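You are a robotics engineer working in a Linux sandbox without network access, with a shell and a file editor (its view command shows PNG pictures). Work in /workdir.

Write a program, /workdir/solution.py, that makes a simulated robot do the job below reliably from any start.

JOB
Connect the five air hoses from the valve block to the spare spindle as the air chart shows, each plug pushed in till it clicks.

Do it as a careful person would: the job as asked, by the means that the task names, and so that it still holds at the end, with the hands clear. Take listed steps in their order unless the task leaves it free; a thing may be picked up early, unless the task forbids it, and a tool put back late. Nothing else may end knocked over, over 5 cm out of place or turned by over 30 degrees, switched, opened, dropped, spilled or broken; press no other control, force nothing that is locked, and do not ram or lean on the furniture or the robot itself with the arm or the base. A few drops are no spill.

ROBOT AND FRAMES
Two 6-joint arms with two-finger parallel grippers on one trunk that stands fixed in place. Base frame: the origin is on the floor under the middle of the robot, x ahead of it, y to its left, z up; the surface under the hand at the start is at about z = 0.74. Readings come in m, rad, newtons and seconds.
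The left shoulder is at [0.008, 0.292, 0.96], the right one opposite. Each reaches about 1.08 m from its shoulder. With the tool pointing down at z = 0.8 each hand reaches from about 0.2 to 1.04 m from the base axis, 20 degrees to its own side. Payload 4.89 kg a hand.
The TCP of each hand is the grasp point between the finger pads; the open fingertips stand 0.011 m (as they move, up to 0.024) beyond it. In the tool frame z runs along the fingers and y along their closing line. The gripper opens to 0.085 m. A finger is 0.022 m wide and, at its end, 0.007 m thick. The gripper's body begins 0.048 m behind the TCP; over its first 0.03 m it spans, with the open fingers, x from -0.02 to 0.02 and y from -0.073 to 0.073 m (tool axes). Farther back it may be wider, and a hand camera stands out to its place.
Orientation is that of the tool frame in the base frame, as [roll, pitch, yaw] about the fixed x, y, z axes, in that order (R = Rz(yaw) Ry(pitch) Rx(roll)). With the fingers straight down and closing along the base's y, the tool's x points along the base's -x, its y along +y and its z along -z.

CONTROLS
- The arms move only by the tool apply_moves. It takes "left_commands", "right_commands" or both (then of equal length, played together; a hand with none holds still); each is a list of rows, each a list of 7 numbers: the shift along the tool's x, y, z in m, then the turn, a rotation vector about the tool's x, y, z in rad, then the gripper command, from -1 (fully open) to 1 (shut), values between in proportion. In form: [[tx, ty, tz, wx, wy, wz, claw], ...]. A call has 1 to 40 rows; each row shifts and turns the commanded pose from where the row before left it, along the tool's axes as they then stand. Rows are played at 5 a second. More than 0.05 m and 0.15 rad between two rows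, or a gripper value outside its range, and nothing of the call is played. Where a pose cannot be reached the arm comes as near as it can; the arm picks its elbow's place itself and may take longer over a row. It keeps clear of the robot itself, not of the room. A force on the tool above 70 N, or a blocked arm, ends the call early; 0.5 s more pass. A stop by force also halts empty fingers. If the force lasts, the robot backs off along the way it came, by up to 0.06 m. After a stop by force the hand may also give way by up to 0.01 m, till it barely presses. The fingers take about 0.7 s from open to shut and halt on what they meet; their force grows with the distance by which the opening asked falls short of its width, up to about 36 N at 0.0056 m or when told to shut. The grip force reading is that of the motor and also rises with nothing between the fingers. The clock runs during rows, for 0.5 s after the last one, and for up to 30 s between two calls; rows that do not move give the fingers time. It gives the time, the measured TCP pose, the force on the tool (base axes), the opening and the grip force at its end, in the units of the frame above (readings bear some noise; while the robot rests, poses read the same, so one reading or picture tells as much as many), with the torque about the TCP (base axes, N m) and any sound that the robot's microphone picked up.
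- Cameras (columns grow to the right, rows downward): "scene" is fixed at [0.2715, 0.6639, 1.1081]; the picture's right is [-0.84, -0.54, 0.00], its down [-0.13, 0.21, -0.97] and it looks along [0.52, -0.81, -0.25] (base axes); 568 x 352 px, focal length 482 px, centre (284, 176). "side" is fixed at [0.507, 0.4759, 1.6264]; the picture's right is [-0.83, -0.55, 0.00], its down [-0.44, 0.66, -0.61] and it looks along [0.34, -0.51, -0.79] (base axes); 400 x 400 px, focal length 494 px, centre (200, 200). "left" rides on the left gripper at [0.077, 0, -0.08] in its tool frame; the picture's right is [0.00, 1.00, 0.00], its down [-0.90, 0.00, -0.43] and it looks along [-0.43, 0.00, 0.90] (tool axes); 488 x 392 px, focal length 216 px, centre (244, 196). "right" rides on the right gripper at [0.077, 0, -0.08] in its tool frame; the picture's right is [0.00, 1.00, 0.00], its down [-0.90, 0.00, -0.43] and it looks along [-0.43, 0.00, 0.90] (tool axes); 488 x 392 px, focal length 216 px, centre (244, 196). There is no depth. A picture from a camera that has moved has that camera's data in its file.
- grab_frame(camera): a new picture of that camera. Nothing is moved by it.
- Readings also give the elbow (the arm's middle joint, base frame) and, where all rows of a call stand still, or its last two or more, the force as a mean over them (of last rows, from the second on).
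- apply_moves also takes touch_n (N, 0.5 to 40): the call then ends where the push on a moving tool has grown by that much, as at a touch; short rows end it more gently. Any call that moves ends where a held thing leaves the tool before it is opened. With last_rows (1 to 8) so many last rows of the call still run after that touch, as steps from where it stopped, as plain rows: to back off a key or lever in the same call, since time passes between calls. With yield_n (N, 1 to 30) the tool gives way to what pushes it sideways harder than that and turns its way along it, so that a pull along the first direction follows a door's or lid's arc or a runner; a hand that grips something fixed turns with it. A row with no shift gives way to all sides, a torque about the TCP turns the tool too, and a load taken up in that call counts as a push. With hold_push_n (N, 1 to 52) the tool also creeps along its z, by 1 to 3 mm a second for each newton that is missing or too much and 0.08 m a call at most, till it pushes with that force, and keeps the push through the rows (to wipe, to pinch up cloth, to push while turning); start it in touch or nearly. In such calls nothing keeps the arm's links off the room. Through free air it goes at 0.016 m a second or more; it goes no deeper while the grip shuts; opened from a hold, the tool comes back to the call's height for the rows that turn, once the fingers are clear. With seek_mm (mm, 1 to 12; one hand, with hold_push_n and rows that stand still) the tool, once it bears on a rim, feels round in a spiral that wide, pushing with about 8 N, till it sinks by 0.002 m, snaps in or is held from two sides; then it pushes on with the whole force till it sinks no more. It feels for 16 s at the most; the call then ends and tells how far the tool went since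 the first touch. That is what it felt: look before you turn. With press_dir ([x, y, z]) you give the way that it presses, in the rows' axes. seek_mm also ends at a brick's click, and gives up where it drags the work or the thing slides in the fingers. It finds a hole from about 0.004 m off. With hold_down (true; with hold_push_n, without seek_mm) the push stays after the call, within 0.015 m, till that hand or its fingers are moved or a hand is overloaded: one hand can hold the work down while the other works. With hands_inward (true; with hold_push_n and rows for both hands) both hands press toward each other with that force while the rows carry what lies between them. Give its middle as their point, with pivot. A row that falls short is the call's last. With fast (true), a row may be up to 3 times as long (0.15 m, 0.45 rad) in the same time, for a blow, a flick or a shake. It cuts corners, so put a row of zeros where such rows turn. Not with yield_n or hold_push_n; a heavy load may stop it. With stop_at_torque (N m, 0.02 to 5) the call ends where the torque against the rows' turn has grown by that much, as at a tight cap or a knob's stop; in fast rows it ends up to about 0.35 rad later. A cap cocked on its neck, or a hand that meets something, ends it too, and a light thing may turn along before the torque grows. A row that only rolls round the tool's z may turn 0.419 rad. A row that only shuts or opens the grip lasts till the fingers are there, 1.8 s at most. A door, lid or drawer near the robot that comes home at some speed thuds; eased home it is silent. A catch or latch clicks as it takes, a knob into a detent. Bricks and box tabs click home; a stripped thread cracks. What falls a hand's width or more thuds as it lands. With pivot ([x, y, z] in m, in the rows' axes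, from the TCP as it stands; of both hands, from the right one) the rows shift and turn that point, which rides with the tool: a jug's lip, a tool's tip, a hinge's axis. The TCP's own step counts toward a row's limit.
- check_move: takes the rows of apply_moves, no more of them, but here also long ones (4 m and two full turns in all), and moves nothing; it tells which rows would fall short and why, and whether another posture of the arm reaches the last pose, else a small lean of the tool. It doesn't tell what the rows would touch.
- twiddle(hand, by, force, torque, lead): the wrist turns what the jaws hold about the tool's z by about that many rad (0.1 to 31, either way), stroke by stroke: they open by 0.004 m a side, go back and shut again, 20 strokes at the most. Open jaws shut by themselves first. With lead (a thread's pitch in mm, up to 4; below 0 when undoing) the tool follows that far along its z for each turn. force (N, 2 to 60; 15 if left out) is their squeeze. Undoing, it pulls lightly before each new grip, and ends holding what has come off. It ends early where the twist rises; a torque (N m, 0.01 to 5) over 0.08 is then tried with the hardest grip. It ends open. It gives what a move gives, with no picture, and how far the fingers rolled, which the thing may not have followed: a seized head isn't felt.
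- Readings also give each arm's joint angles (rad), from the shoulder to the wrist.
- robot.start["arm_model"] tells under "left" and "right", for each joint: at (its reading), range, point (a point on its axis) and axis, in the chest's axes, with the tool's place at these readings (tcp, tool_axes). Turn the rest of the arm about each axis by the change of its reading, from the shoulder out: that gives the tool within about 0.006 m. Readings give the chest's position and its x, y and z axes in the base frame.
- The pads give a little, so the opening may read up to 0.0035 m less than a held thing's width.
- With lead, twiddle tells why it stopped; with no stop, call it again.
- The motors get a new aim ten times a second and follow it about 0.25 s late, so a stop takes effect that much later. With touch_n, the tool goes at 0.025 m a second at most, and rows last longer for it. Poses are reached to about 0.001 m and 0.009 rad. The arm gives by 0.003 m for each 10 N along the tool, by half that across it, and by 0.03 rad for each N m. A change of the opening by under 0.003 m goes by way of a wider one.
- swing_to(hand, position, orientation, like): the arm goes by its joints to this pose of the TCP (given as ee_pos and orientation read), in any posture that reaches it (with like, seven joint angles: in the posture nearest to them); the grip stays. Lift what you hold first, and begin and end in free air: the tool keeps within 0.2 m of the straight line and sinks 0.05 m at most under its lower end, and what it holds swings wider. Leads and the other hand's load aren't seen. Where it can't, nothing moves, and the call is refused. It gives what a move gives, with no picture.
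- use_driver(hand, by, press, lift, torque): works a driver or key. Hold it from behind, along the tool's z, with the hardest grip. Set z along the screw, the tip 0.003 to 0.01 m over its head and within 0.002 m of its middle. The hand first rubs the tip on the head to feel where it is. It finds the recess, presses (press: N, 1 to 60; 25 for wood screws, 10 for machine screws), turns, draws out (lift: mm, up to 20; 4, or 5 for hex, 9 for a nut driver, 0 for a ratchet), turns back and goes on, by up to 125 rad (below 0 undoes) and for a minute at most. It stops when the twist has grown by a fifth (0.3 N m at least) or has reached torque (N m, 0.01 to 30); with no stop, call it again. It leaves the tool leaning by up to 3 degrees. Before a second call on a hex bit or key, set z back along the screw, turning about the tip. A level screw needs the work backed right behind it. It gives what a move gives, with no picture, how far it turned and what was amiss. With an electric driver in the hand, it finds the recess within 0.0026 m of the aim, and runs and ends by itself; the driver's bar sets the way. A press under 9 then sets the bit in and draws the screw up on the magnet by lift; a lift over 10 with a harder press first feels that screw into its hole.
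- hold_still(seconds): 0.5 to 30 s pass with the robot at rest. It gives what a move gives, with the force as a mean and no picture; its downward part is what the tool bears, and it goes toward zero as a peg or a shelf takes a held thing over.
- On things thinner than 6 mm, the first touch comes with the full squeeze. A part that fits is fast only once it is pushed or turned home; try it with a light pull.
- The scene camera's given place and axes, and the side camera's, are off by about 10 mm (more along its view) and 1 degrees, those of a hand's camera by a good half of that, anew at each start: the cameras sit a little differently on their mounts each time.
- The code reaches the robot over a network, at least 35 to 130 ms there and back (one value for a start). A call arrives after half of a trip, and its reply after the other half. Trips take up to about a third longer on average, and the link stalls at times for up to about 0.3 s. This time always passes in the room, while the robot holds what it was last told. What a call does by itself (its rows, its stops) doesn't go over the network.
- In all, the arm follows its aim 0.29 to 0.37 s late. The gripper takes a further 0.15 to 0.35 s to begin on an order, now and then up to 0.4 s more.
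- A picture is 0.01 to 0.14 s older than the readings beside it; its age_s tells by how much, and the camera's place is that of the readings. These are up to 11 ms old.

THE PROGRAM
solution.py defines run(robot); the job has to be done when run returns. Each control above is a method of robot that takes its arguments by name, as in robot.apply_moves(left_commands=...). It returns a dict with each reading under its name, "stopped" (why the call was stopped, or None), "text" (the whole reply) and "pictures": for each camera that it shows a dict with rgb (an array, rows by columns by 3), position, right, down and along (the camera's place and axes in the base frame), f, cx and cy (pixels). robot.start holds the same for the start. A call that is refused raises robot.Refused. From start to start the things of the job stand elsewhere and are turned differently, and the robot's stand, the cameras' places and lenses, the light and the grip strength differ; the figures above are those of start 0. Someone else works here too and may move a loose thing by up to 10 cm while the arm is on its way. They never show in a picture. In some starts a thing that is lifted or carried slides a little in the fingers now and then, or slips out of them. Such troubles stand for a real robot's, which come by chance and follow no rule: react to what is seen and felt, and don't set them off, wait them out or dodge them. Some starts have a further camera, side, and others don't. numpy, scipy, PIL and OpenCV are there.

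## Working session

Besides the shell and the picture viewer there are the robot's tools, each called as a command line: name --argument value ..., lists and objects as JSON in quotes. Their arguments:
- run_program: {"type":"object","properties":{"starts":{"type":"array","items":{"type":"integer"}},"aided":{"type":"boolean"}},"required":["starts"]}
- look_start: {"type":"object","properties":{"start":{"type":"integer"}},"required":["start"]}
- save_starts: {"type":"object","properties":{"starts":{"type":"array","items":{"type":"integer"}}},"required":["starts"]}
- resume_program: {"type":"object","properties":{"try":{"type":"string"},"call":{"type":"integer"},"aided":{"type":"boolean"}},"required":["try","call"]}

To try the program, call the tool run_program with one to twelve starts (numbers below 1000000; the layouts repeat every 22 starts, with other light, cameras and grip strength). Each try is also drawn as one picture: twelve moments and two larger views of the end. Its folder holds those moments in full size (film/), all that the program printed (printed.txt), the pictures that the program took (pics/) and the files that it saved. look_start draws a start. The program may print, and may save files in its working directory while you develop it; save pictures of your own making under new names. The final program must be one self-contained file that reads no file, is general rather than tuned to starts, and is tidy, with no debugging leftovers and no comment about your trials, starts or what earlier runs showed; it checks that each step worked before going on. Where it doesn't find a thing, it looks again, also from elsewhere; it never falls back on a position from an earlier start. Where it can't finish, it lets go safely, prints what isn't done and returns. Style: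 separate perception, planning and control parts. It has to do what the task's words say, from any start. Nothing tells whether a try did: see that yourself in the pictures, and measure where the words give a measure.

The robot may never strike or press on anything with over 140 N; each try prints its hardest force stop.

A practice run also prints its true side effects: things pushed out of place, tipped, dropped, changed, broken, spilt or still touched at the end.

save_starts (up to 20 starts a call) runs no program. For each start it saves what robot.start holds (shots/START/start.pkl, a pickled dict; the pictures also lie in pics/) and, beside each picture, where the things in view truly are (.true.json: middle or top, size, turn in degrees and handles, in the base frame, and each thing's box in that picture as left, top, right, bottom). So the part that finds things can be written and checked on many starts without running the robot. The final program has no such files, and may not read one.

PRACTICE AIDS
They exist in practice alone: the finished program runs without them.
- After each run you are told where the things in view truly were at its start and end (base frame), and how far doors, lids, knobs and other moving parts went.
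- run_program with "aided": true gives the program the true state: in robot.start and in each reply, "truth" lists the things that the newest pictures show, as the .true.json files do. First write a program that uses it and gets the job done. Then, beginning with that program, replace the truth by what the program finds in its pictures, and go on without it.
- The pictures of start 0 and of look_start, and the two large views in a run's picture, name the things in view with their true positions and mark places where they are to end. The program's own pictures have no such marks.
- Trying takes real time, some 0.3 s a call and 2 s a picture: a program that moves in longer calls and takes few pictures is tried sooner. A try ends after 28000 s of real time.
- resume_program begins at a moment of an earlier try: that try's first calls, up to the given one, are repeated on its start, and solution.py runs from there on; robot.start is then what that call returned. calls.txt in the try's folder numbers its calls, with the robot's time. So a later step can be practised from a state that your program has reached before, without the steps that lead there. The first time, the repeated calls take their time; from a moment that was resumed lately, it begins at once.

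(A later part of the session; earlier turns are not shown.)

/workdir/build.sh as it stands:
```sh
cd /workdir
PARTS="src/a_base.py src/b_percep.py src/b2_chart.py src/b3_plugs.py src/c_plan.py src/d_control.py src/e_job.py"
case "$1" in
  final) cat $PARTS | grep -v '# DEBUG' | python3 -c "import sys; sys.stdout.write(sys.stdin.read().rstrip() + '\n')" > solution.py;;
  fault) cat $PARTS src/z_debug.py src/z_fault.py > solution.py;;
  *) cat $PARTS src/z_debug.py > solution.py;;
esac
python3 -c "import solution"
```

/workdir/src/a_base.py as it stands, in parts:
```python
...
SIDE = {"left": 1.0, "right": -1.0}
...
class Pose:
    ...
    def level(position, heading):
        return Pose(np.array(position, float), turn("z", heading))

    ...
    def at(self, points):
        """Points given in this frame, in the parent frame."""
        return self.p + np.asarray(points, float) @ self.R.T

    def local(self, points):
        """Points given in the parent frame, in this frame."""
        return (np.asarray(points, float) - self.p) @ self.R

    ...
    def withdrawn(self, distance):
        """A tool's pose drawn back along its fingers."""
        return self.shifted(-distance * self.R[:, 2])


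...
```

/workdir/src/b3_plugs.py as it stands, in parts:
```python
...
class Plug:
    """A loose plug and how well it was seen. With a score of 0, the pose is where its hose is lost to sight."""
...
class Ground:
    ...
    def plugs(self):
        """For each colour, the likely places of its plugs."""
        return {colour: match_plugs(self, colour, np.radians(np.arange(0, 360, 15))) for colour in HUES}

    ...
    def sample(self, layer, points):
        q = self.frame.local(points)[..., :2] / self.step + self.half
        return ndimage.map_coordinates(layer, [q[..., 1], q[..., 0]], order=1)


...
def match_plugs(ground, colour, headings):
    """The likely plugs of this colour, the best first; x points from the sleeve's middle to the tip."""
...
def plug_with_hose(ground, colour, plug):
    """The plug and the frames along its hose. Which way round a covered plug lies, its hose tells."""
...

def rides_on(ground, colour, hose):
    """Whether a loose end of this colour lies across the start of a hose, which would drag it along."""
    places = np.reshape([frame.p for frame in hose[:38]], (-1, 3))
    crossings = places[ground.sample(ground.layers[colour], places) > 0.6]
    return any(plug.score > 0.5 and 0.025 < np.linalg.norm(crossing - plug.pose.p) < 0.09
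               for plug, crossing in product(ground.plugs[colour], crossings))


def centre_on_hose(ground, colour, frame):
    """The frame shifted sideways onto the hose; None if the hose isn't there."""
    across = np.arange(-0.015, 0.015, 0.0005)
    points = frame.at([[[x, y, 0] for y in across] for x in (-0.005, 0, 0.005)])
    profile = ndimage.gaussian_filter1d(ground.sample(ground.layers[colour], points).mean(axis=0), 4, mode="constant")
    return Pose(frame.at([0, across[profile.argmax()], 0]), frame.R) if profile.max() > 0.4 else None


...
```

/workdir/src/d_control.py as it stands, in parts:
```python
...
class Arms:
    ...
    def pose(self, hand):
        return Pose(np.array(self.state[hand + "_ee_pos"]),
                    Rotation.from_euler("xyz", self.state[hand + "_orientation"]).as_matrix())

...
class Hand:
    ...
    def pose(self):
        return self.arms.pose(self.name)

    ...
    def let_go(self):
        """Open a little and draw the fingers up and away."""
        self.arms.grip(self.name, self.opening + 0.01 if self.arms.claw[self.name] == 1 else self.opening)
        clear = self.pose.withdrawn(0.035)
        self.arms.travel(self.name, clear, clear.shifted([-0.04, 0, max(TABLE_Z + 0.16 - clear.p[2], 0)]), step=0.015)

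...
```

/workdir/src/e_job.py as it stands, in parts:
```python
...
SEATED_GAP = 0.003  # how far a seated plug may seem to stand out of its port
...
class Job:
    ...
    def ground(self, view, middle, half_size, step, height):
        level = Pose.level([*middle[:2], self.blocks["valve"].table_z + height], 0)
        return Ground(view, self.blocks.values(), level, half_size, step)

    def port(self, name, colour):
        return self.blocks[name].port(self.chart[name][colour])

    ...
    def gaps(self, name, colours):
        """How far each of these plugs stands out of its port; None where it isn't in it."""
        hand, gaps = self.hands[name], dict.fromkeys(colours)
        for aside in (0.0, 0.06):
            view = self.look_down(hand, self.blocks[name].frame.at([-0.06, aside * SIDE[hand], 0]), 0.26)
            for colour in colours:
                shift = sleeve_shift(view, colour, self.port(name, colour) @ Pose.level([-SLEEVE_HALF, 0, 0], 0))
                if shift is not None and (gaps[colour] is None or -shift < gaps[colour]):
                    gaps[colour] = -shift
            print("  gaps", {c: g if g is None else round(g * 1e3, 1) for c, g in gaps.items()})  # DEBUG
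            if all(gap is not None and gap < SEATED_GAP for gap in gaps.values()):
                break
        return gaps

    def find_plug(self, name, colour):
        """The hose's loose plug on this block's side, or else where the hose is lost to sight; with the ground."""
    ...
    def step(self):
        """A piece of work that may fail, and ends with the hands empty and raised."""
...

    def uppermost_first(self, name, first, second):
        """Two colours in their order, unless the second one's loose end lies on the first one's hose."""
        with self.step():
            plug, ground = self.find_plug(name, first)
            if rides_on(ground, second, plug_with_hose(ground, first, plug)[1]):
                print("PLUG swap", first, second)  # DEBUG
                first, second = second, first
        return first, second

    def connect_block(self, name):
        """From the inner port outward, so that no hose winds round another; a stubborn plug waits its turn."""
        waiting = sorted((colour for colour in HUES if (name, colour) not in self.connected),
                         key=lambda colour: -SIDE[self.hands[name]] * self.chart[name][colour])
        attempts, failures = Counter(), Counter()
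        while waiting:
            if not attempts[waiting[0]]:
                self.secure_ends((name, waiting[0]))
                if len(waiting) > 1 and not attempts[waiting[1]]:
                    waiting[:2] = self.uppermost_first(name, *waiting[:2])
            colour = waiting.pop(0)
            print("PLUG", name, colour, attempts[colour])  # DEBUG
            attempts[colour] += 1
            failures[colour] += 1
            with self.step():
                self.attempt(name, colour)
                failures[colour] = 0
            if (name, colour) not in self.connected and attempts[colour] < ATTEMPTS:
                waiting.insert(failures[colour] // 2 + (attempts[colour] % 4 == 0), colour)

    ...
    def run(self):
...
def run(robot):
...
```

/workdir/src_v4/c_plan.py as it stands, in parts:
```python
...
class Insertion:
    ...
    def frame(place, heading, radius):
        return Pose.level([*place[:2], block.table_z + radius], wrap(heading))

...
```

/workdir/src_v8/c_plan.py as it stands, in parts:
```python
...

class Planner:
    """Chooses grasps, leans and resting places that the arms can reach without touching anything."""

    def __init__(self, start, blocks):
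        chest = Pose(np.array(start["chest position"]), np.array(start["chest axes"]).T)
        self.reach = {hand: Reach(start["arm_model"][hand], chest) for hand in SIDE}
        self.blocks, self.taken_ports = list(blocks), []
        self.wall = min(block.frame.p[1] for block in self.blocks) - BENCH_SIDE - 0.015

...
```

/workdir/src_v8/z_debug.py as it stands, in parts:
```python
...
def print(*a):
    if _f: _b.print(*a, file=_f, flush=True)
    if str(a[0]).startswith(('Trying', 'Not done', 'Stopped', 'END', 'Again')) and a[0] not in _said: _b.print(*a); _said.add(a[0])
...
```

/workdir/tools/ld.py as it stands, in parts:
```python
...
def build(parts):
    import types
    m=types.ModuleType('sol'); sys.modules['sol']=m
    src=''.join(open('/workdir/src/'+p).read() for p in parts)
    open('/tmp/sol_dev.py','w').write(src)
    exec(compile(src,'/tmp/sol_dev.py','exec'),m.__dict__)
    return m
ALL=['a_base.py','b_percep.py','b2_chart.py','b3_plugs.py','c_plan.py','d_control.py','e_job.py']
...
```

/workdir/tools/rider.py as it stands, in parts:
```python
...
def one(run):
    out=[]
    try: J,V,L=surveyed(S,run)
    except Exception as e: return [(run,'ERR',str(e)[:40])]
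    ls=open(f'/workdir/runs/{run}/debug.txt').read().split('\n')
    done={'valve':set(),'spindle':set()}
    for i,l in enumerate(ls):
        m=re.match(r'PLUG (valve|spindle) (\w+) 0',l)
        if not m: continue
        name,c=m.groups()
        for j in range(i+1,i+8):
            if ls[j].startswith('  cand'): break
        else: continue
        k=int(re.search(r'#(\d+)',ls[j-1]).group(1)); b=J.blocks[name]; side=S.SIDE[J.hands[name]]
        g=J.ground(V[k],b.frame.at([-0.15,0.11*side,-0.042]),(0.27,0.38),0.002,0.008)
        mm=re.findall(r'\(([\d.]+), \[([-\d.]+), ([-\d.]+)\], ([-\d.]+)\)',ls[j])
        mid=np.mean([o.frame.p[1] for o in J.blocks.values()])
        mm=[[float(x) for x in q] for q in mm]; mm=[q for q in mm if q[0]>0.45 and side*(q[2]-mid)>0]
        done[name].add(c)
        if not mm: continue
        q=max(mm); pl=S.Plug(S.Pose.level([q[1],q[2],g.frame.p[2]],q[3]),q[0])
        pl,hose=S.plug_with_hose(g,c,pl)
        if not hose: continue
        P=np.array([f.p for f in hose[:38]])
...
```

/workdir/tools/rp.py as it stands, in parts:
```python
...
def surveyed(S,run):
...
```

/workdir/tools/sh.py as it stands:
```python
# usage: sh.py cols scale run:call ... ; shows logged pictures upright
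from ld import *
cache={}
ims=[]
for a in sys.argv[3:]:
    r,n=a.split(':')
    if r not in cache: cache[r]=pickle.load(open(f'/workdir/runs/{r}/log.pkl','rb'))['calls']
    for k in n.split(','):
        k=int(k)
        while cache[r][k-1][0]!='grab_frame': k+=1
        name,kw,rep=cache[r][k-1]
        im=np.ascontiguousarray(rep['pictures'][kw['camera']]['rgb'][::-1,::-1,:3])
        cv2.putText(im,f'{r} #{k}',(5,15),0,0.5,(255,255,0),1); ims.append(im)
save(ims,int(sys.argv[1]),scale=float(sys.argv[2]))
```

View /workdir/v/a.png

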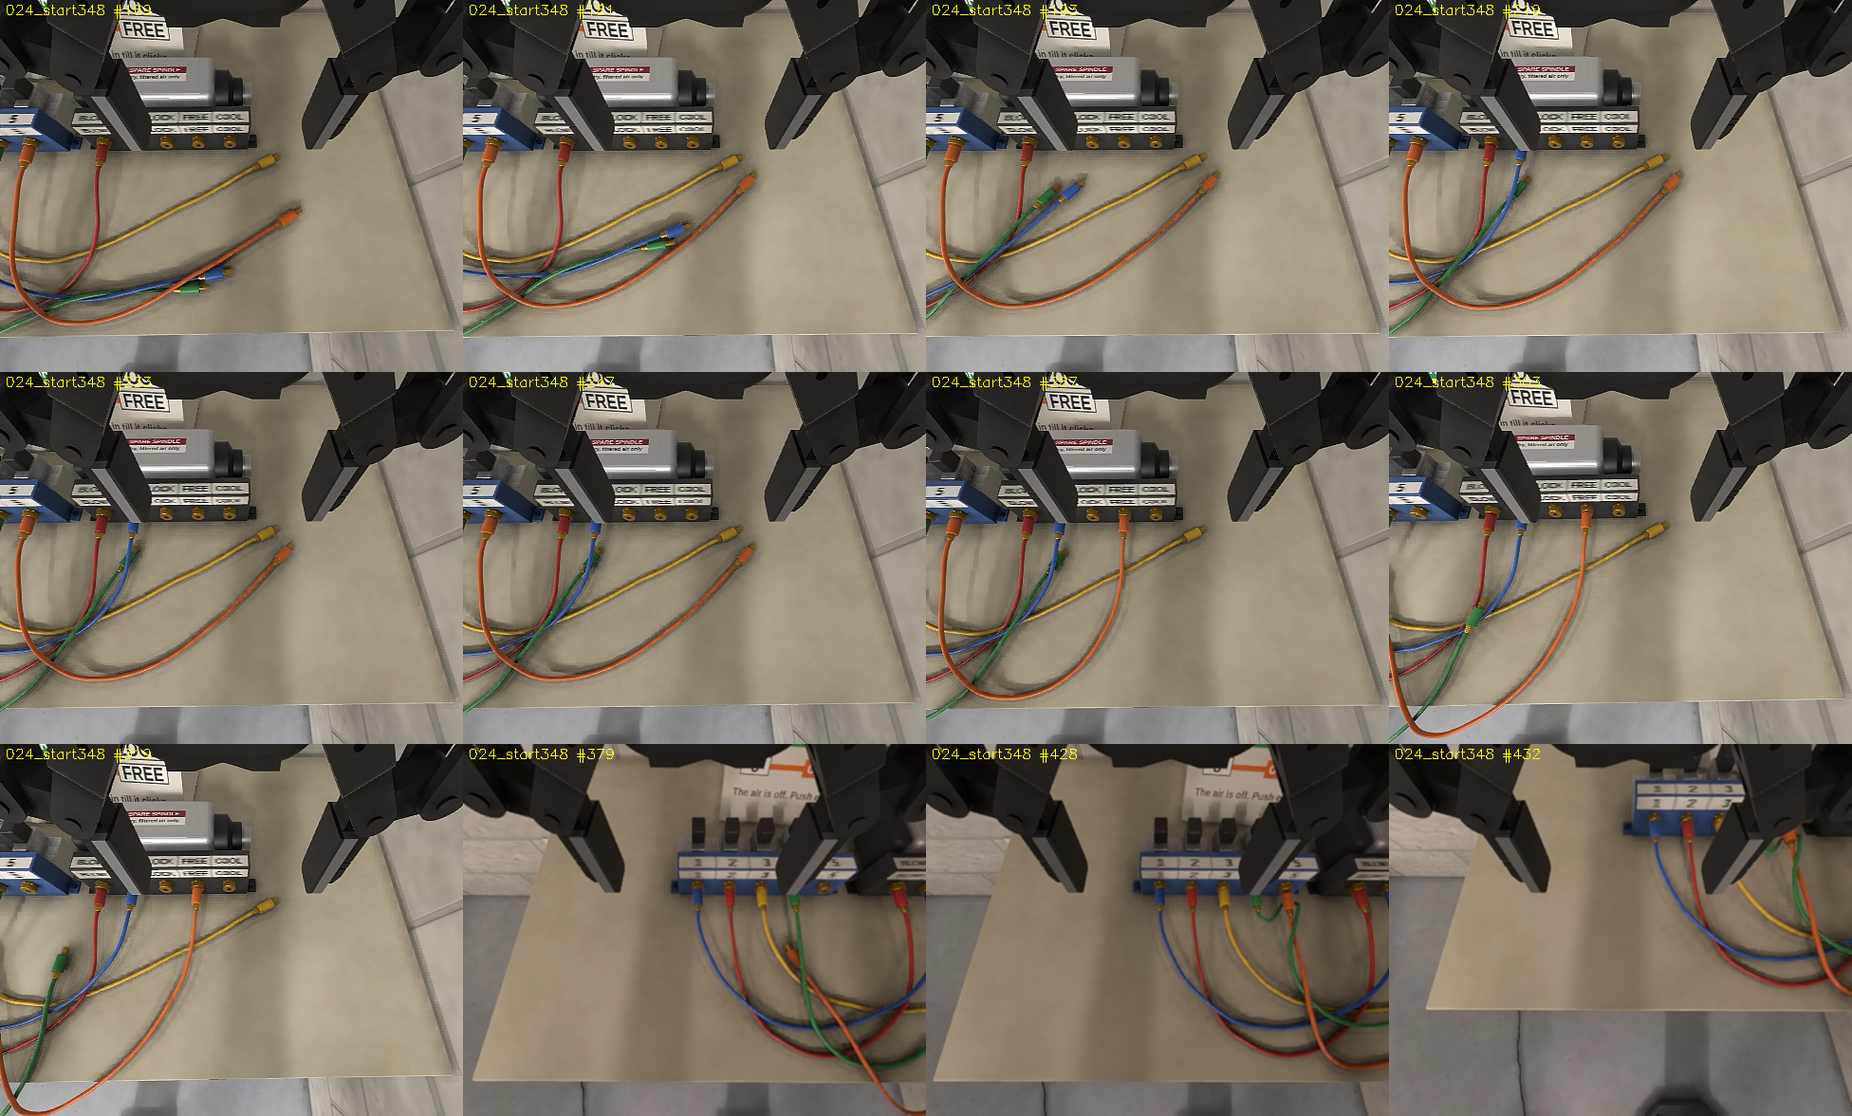

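```bash
cd /workdir/tools; cat > rider2.py <<'E'
from rp import *
import glob,re
from multiprocessing import Pool
S=build(ALL)
ORDER={'valve':['orange','green','yellow','red','blue'],'spindle':['red','blue','green','orange','yellow']}
def one(run):
    out=[]
    try: J,V,L=surveyed(S,run)
    except Exception as e: return [(run,'ERR',str(e)[:40])]
    ls=open(f'/workdir/runs/{run}/debug.txt').read().split('\n')
    for i,l in enumerate(ls):
        m=re.match(r'PLUG (spindle) (\w+) (\d+)',l)
        if not m: continue
        name,c,att=m.groups()
        if c=='yellow' or int(att)>4: continue
        o=ORDER[name][ORDER[name].index(c)+1]
        for j in range(i+1,i+8):
            if ls[j].startswith('  cand'): break
        else: continue
        k=int(re.search(r'#(\d+)',ls[j-1]).group(1)); b=J.blocks[name]; side=S.SIDE[J.hands[name]]
        g=J.ground(V[k],b.frame.at([-0.15,0.11*side,-0.042]),(0.27,0.38),0.002,0.008)
        mm=re.findall(r'\(([\d.]+), \[([-\d.]+), ([-\d.]+)\], ([-\d.]+)\)',ls[j])
        mm=[[float(x) for x in q] for q in mm]; mm=[q for q in mm if q[0]>0.45]
        if not mm: continue
        q=max(mm); pl=S.Plug(S.Pose.level([q[1],q[2],g.frame.p[2]],q[3]),q[0])
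        pl,hose=S.plug_with_hose(g,c,pl)
        if not hose: continue
        hose=[pl.pose]+hose[:38]
        P=np.array([f.p for f in hose]); val=g.sample(g.layers[o],P)
        for p in S.match_plugs(g,o,np.radians(np.arange(0,360,15)))[:1]:
            if p.score<0.5: continue
            d=np.linalg.norm(P-p.pose.p,axis=1); n=d.argmin(); loc=hose[n].local(p.pose.p)
            if d[n]<0.05:
                sel=d<0.16
                out.append((run,int(run.split('start')[1])%22,k,c,att,o,round(float(p.score),2),'lat',round(float(loc[1]),3),'along',round(float(loc[0]-n*0.006),3),'val',round(float(val[sel].max()),2),'d',round(float(d[sel][val[sel].argmax()]),3),len(hose)))
    return out
runs=sorted(r.split('/')[3] for p in sys.argv[1:] for r in glob.glob(f'/workdir/runs/{p}/log.pkl'))
with Pool(2) as p:
    for o in p.imap(one,runs):
        for x in o: print(*x,flush=True)
E
time OMP_NUM_THREADS=1 python3 rider2.py '024_*' '023_*' '021_*' '018_*'
```

```text
018_start69 3 202 orange 0 yellow 0.67 lat 0.025 along -0.011 val 0.0 d 0.027 39
018_start70 4 123 red 0 blue 0.68 lat -0.017 along 0.016 val 0.0 d 0.024 39
018_start70 4 183 green 0 orange 0.76 lat 0.021 along 0.038 val 0.0 d 0.043 39
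018_start70 4 195 green 1 orange 0.76 lat -0.046 along -0.013 val 0.0 d 0.048 39
018_start74 8 192 orange 0 yellow 0.67 lat -0.015 along -0.099 val 0.99 d 0.131 39
018_start84 18 138 red 0 blue 0.66 lat -0.029 along -0.031 val 0.0 d 0.063 39
018_start84 18 156 blue 0 green 0.65 lat -0.012 along -0.049 val 0.02 d 0.156 39
018_start85 19 123 red 0 blue 0.7 lat -0.027 along -0.089 val 0.0 d 0.115 39
018_start85 19 177 orange 0 yellow 0.75 lat -0.009 along -0.081 val 0.87 d 0.146 39
018_start86 20 167 blue 0 green 0.62 lat 0.026 along 0.024 val 0.0 d 0.035 39
021_start110 0 195 orange 0 yellow 0.77 lat -0.01 along -0.115 val 0.49 d 0.013 26
021_start123 13 141 blue 0 green 0.73 lat -0.017 along 0.041 val 0.0 d 0.044 10
021_start124 14 165 orange 0 yellow 0.75 lat -0.028 along -0.055 val 0.0 d 0.083 39
021_start126 16 176 orange 0 yellow 0.74 lat -0.01 along -0.16 val 0.12 d 0.012 39
021_start127 17 136 red 0 blue 0.65 lat -0.05 along -0.041 val 0.0 d 0.083 39
021_start127 17 184 green 0 orange 0.78 lat 0.044 along -0.027 val 0.0 d 0.068 39
021_start131 21 153 red 0 blue 0.64 lat -0.05 along -0.051 val 0.0 d 0.089 14
021_start131 21 201 green 0 orange 0.72 lat 0.013 along -0.001 val 0.0 d 0.028 26
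021_start2002 0 144 blue 0 green 0.63 lat -0.016 along 0.027 val 0.0 d 0.031 39
021_start2002 0 192 orange 0 yellow 0.79 lat -0.009 along -0.106 val 0.7 d 0.012 23
023_start106 18 156 blue 0 green 0.64 lat 0.012 along -0.058 val 0.93 d 0.05 39
023_start128 18 142 blue 0 green 0.58 lat -0.012 along -0.023 val 0.01 d 0.151 39
023_start150 18 138 red 0 blue 0.66 lat -0.022 along -0.053 val 0.0 d 0.08 39
023_start150 18 156 blue 0 green 0.71 lat -0.015 along -0.042 val 0.0 d 0.068 39
023_start18 18 142 red 0 blue 0.7 lat -0.024 along -0.053 val 0.0 d 0.08 39
023_start18 18 161 blue 0 green 0.67 lat -0.013 along -0.054 val 0.0 d 0.127 39
023_start3318 18 156 blue 0 green 0.62 lat -0.012 along -0.057 val 0.0 d 0.082 39
023_start3318 18 184 blue 2 green 0.66 lat -0.021 along -0.053 val 0.86 d 0.16 39
023_start3318 18 223 orange 0 yellow 0.75 lat -0.044 along 0.01 val 0.0 d 0.064 39
023_start40 18 138 red 0 blue 0.72 lat -0.029 along -0.049 val 0.0 d 0.078 39
023_start40 18 156 blue 0 green 0.72 lat -0.014 along -0.043 val 0.32 d 0.156 39
024_start172 18 154 blue 0 green 0.64 lat -0.014 along -0.02 val 0.01 d 0.158 39
024_start172 18 166 blue 1 green 0.59 lat -0.012 along -0.02 val 0.78 d 0.154 39
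024_start194 18 154 blue 0 green 0.61 lat -0.011 along -0.015 val 0.02 d 0.011 39
024_start194 18 166 blue 1 green 0.59 lat -0.012 along -0.01 val 0.47 d 0.158 39
024_start194 18 178 blue 2 green 0.63 lat -0.012 along -0.006 val 0.0 d 0.143 39
024_start194 18 190 blue 3 green 0.66 lat -0.014 along -0.005 val 0.0 d 0.033 39
024_start216 18 152 red 0 blue 0.68 lat -0.022 along -0.035 val 0.0 d 0.063 39
024_start216 18 188 blue 0 green 0.63 lat -0.017 along -0.034 val 0.8 d 0.159 39
024_start238 18 154 blue 0 green 0.64 lat -0.01 along -0.017 val 0.02 d 0.158 39
024_start238 18 166 blue 1 green 0.61 lat -0.011 along -0.011 val 0.68 d 0.157 39
024_start238 18 178 blue 2 green 0.65 lat 0.03 along -0.009 val 0.82 d 0.142 39
024_start260 18 154 blue 0 green 0.65 lat -0.012 along -0.022 val 0.01 d 0.158 39
024_start282 18 154 blue 0 green 0.59 lat -0.013 along -0.023 val 0.0 d 0.155 39
024_start304 18 154 blue 0 green 0.64 lat -0.013 along -0.022 val 0.07 d 0.157 39
024_start326 18 148 red 0 blue 0.66 lat -0.042 along -0.04 val 0.0 d 0.077 39
024_start326 18 180 blue 0 green 0.72 lat -0.016 along -0.055 val 0.0 d 0.081 39
024_start348 18 169 blue 0 green 0.64 lat -0.01 along -0.016 val 0.02 d 0.011 39
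024_start348 18 181 blue 1 green 0.6 lat -0.012 along -0.011 val 0.68 d 0.157 39
024_start348 18 193 blue 2 green 0.72 lat 0.022 along -0.012 val 0.15 d 0.157 39
024_start348 18 271 orange 0 yellow 0.74 lat 0.049 along 0.007 val 0.0 d 0.05 39
024_start370 18 154 blue 0 green 0.61 lat -0.009 along -0.02 val 0.02 d 0.01 39
024_start392 18 148 red 0 blue 0.73 lat -0.025 along -0.052 val 0.0 d 0.079 39
024_start392 18 168 blue 0 green 0.7 lat -0.017 along -0.056 val 0.01 d 0.139 39
real	1m1.204s
user	1m49.166s
sys	0m7.342s
```

```bash
cd /workdir/tools; sed -i 's/hose\[:38\]/hose[:50]/; s/if d\[n\]<0.05:/if d[n]<0.05 and loc[1]>0:/; s/sel=d<0.16/sel=d<0.4/' rider2.py; OMP_NUM_THREADS=1 python3 rider2.py '024_*' '023_*' '021_*' '020_*' '018_*' '016_*' '015_*' | grep -v ERR; python3 sh.py 4 0.95 018_start69:202,220 021_start127:184,202 021_start131:201,219 024_start414:154,173
```

```text
015_start20 20 167 blue 0 green 0.69 lat 0.029 along 0.027 val 0.0 d 0.04 49
016_start57 13 155 blue 0 green 0.65 lat 0.034 along 0.016 val 0.89 d 0.111 51
016_start61 17 212 green 0 orange 0.68 lat 0.037 along -0.032 val 0.0 d 0.068 51
016_start62 18 168 blue 0 green 0.69 lat 0.011 along -0.07 val 0.96 d 0.05 46
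018_start69 3 202 orange 0 yellow 0.67 lat 0.025 along -0.011 val 0.12 d 0.227 51
018_start70 4 183 green 0 orange 0.76 lat 0.021 along 0.038 val 0.0 d 0.043 51
018_start86 20 167 blue 0 green 0.62 lat 0.026 along 0.024 val 0.0 d 0.035 49
021_start127 17 184 green 0 orange 0.78 lat 0.044 along -0.027 val 0.0 d 0.068 51
021_start131 21 201 green 0 orange 0.72 lat 0.013 along -0.001 val 0.0 d 0.028 26
023_start106 18 156 blue 0 green 0.64 lat 0.012 along -0.058 val 0.93 d 0.05 43
024_start238 18 178 blue 2 green 0.65 lat 0.03 along -0.009 val 0.82 d 0.142 39
024_start348 18 193 blue 2 green 0.72 lat 0.022 along -0.012 val 0.23 d 0.163 39
024_start348 18 271 orange 0 yellow 0.74 lat 0.049 along 0.007 val 0.0 d 0.05 51
```

View /workdir/v/a.png

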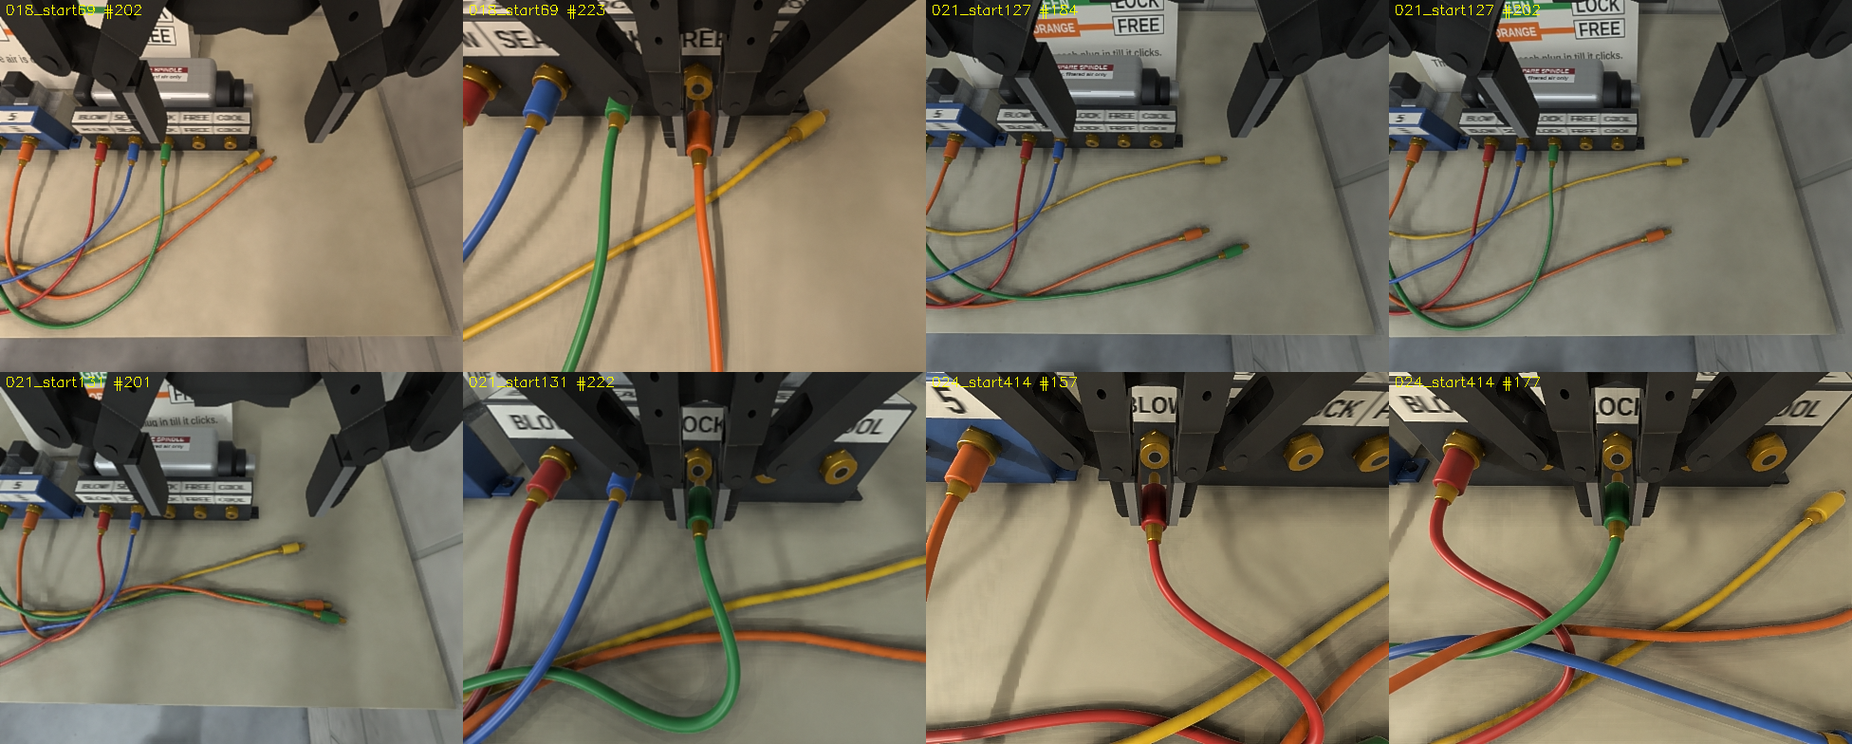

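```bash
cd /workdir; python3 - <<'E'
import re
def sub(path, old, new):
    s=open(path).read(); assert s.count(old)==1,(path,old,s.count(old)); open(path,'w').write(s.replace(old,new))
s=open('src/b3_plugs.py').read()
i,j=s.index('def rides_on('),s.index('def centre_on_hose(')
open('src/b3_plugs.py','w').write(s[:i]+s[j:])
sub('src/c_plan.py','''class Planner:''','''def would_bury(plug, other, port, inward):
    """Whether a plug's hose, on the way to its port, would sweep another plug along and come to hang over it.

    `inward` is the sign of the side on which the hose leaves the port for the other block.
    """
    ahead, beside = plug.pose.local(other.pose.p)[:2]
    return -0.12 < ahead < 0.01 and 0 < inward * beside < 0.06 and inward * port.local(other.pose.p)[1] > -0.08


class Planner:''')
s=open('src/e_job.py').read()
i,j=s.index('    def uppermost_first('),s.index('    def connect_block(')
open('src/e_job.py','w').write(s[:i]+'''    def safe_order(self, name, first, second):
        """Two colours in their order, unless the first one's hose would bury the second one's plug."""
        with self.step():
            plug, ground = self.find_plug(name, first)
            plug, _ = plug_with_hose(ground, first, plug)
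            if any(other.in_sight and would_bury(plug, other, self.port(name, first), -SIDE[self.hands[name]])
                   for other in ground.plugs[second]):
                print("PLUG swap", first, second)  # DEBUG
                first, second = second, first
        return first, second

'''+s[j:])
sub('src/e_job.py','''                if len(waiting) > 1 and not attempts[waiting[1]]:
                    waiting[:2] = self.uppermost_first(name, *waiting[:2])
''','''            if len(waiting) > 1 and not attempts[waiting[1]]:
                waiting[:2] = self.safe_order(name, *waiting[:2])
''')
sub('src/d_control.py','clear = self.pose.withdrawn(0.035)','clear = self.pose.withdrawn(0.07)')
sub('src/e_job.py','''                if shift is not None and (gaps[colour] is None or -shift < gaps[colour]):
''','''                if shift is not None and shift < SEATED_GAP and (gaps[colour] is None or -shift < gaps[colour]):
''')
E
sh build.sh; cd tools; cat > rider3.py <<'E'
from rp import *
import glob,re
from multiprocessing import Pool
S=build(ALL)
ORDER={'valve':['orange','green','yellow','red','blue'],'spindle':['red','blue','green','orange','yellow']}
def one(run):
    out=[]
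    try: J,V,L=surveyed(S,run)
    except Exception as e: return []
    ls=open(f'/workdir/runs/{run}/debug.txt').read().split('\n')
    for i,l in enumerate(ls):
        m=re.match(r'PLUG (spindle|valve) (\w+) (\d+)',l)
        if not m: continue
        name,c,att=m.groups()
        if c==ORDER[name][-1] or int(att)>4: continue
        o=ORDER[name][ORDER[name].index(c)+1]
        for j in range(i+1,i+8):
            if ls[j].startswith('  cand'): break
        else: continue
        k=int(re.search(r'#(\d+)',ls[j-1]).group(1)); b=J.blocks[name]; side=S.SIDE[J.hands[name]]
        g=J.ground(V[k],b.frame.at([-0.15,0.11*side,-0.042]),(0.27,0.38),0.002,0.008)
        mm=re.findall(r'\(([\d.]+), \[([-\d.]+), ([-\d.]+)\], ([-\d.]+)\)',ls[j])
        mid=np.mean([o_.frame.p[1] for o_ in J.blocks.values()])
        mm=[[float(x) for x in q] for q in mm]; mm=[q for q in mm if q[0]>0.45 and (name=='spindle' or q[2]>mid)]
        if not mm: continue
        q=max(mm); pl=S.Plug(S.Pose.level([q[1],q[2],g.frame.p[2]],q[3]),q[0])
        pl,hose=S.plug_with_hose(g,c,pl)
        for p in S.match_plugs(g,o,np.radians(np.arange(0,360,15))):
            if p.in_sight and S.would_bury(pl,p,J.port(name,c),-side):
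                out.append((run,int(run.split('start')[1])%22,k,name,c,att,o,round(float(p.score),2),pl.pose.local(p.pose.p)[:2],J.port(name,c).local(p.pose.p)[:2]))
    return out
runs=sorted(r.split('/')[3] for p in sys.argv[1:] for r in glob.glob(f'/workdir/runs/{p}/log.pkl'))
with Pool(2) as p:
    for o in p.imap(one,runs):
        for x in o: print(*x,flush=True)
E
time OMP_NUM_THREADS=1 python3 rider3.py '024_*' '023_*' '021_*' '020_*' '018_*' '016_*' '015_*'; grep -h "  gaps" ../runs/0[12]*/debug.txt | grep -o "float64([-0-9.]*)" | tr -d 'float()' | cut -c3- | sort -n | uniq -c | head -12
```

```text
016_start62 18 168 spindle blue 0 green 0.69 [-0.095  0.012] [-0.186 -0.046]
023_start106 18 156 spindle blue 0 green 0.64 [-0.083  0.013] [-0.224 -0.014]
024_start238 18 178 spindle blue 2 green 0.65 [-0.035  0.03 ] [-0.084  0.024]
024_start260 18 174 spindle green 0 orange 0.46 [-0.107  0.003] [-0.154  0.056]
024_start348 18 193 spindle blue 2 green 0.72 [-0.037  0.022] [-0.08   0.028]
      1 -7.0
      2 -2.6
     11 -2.1
      3 -1.7
     51 -1.6
      6 -1.5
      7 -1.2
    108 -1.1
     39 -1.0
      7 -0.7
    122 -0.6
     61 -0.5
real	0m56.303s
user	1m34.825s
sys	0m14.476s
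```

```bash
cd /workdir; python3 - <<'E'
def sub(path, old, new):
    s=open(path).read(); assert s.count(old)==1,(path,old,s.count(old)); open(path,'w').write(s.replace(old,new))
sub('src/e_job.py','if any(other.in_sight and would_bury','if any(other.score > 0.55 and would_bury')
sub('src/e_job.py','shift is not None and shift < SEATED_GAP and','shift is not None and shift < 0.005 and')
E
sh build.sh
```

```text
(no output)
```

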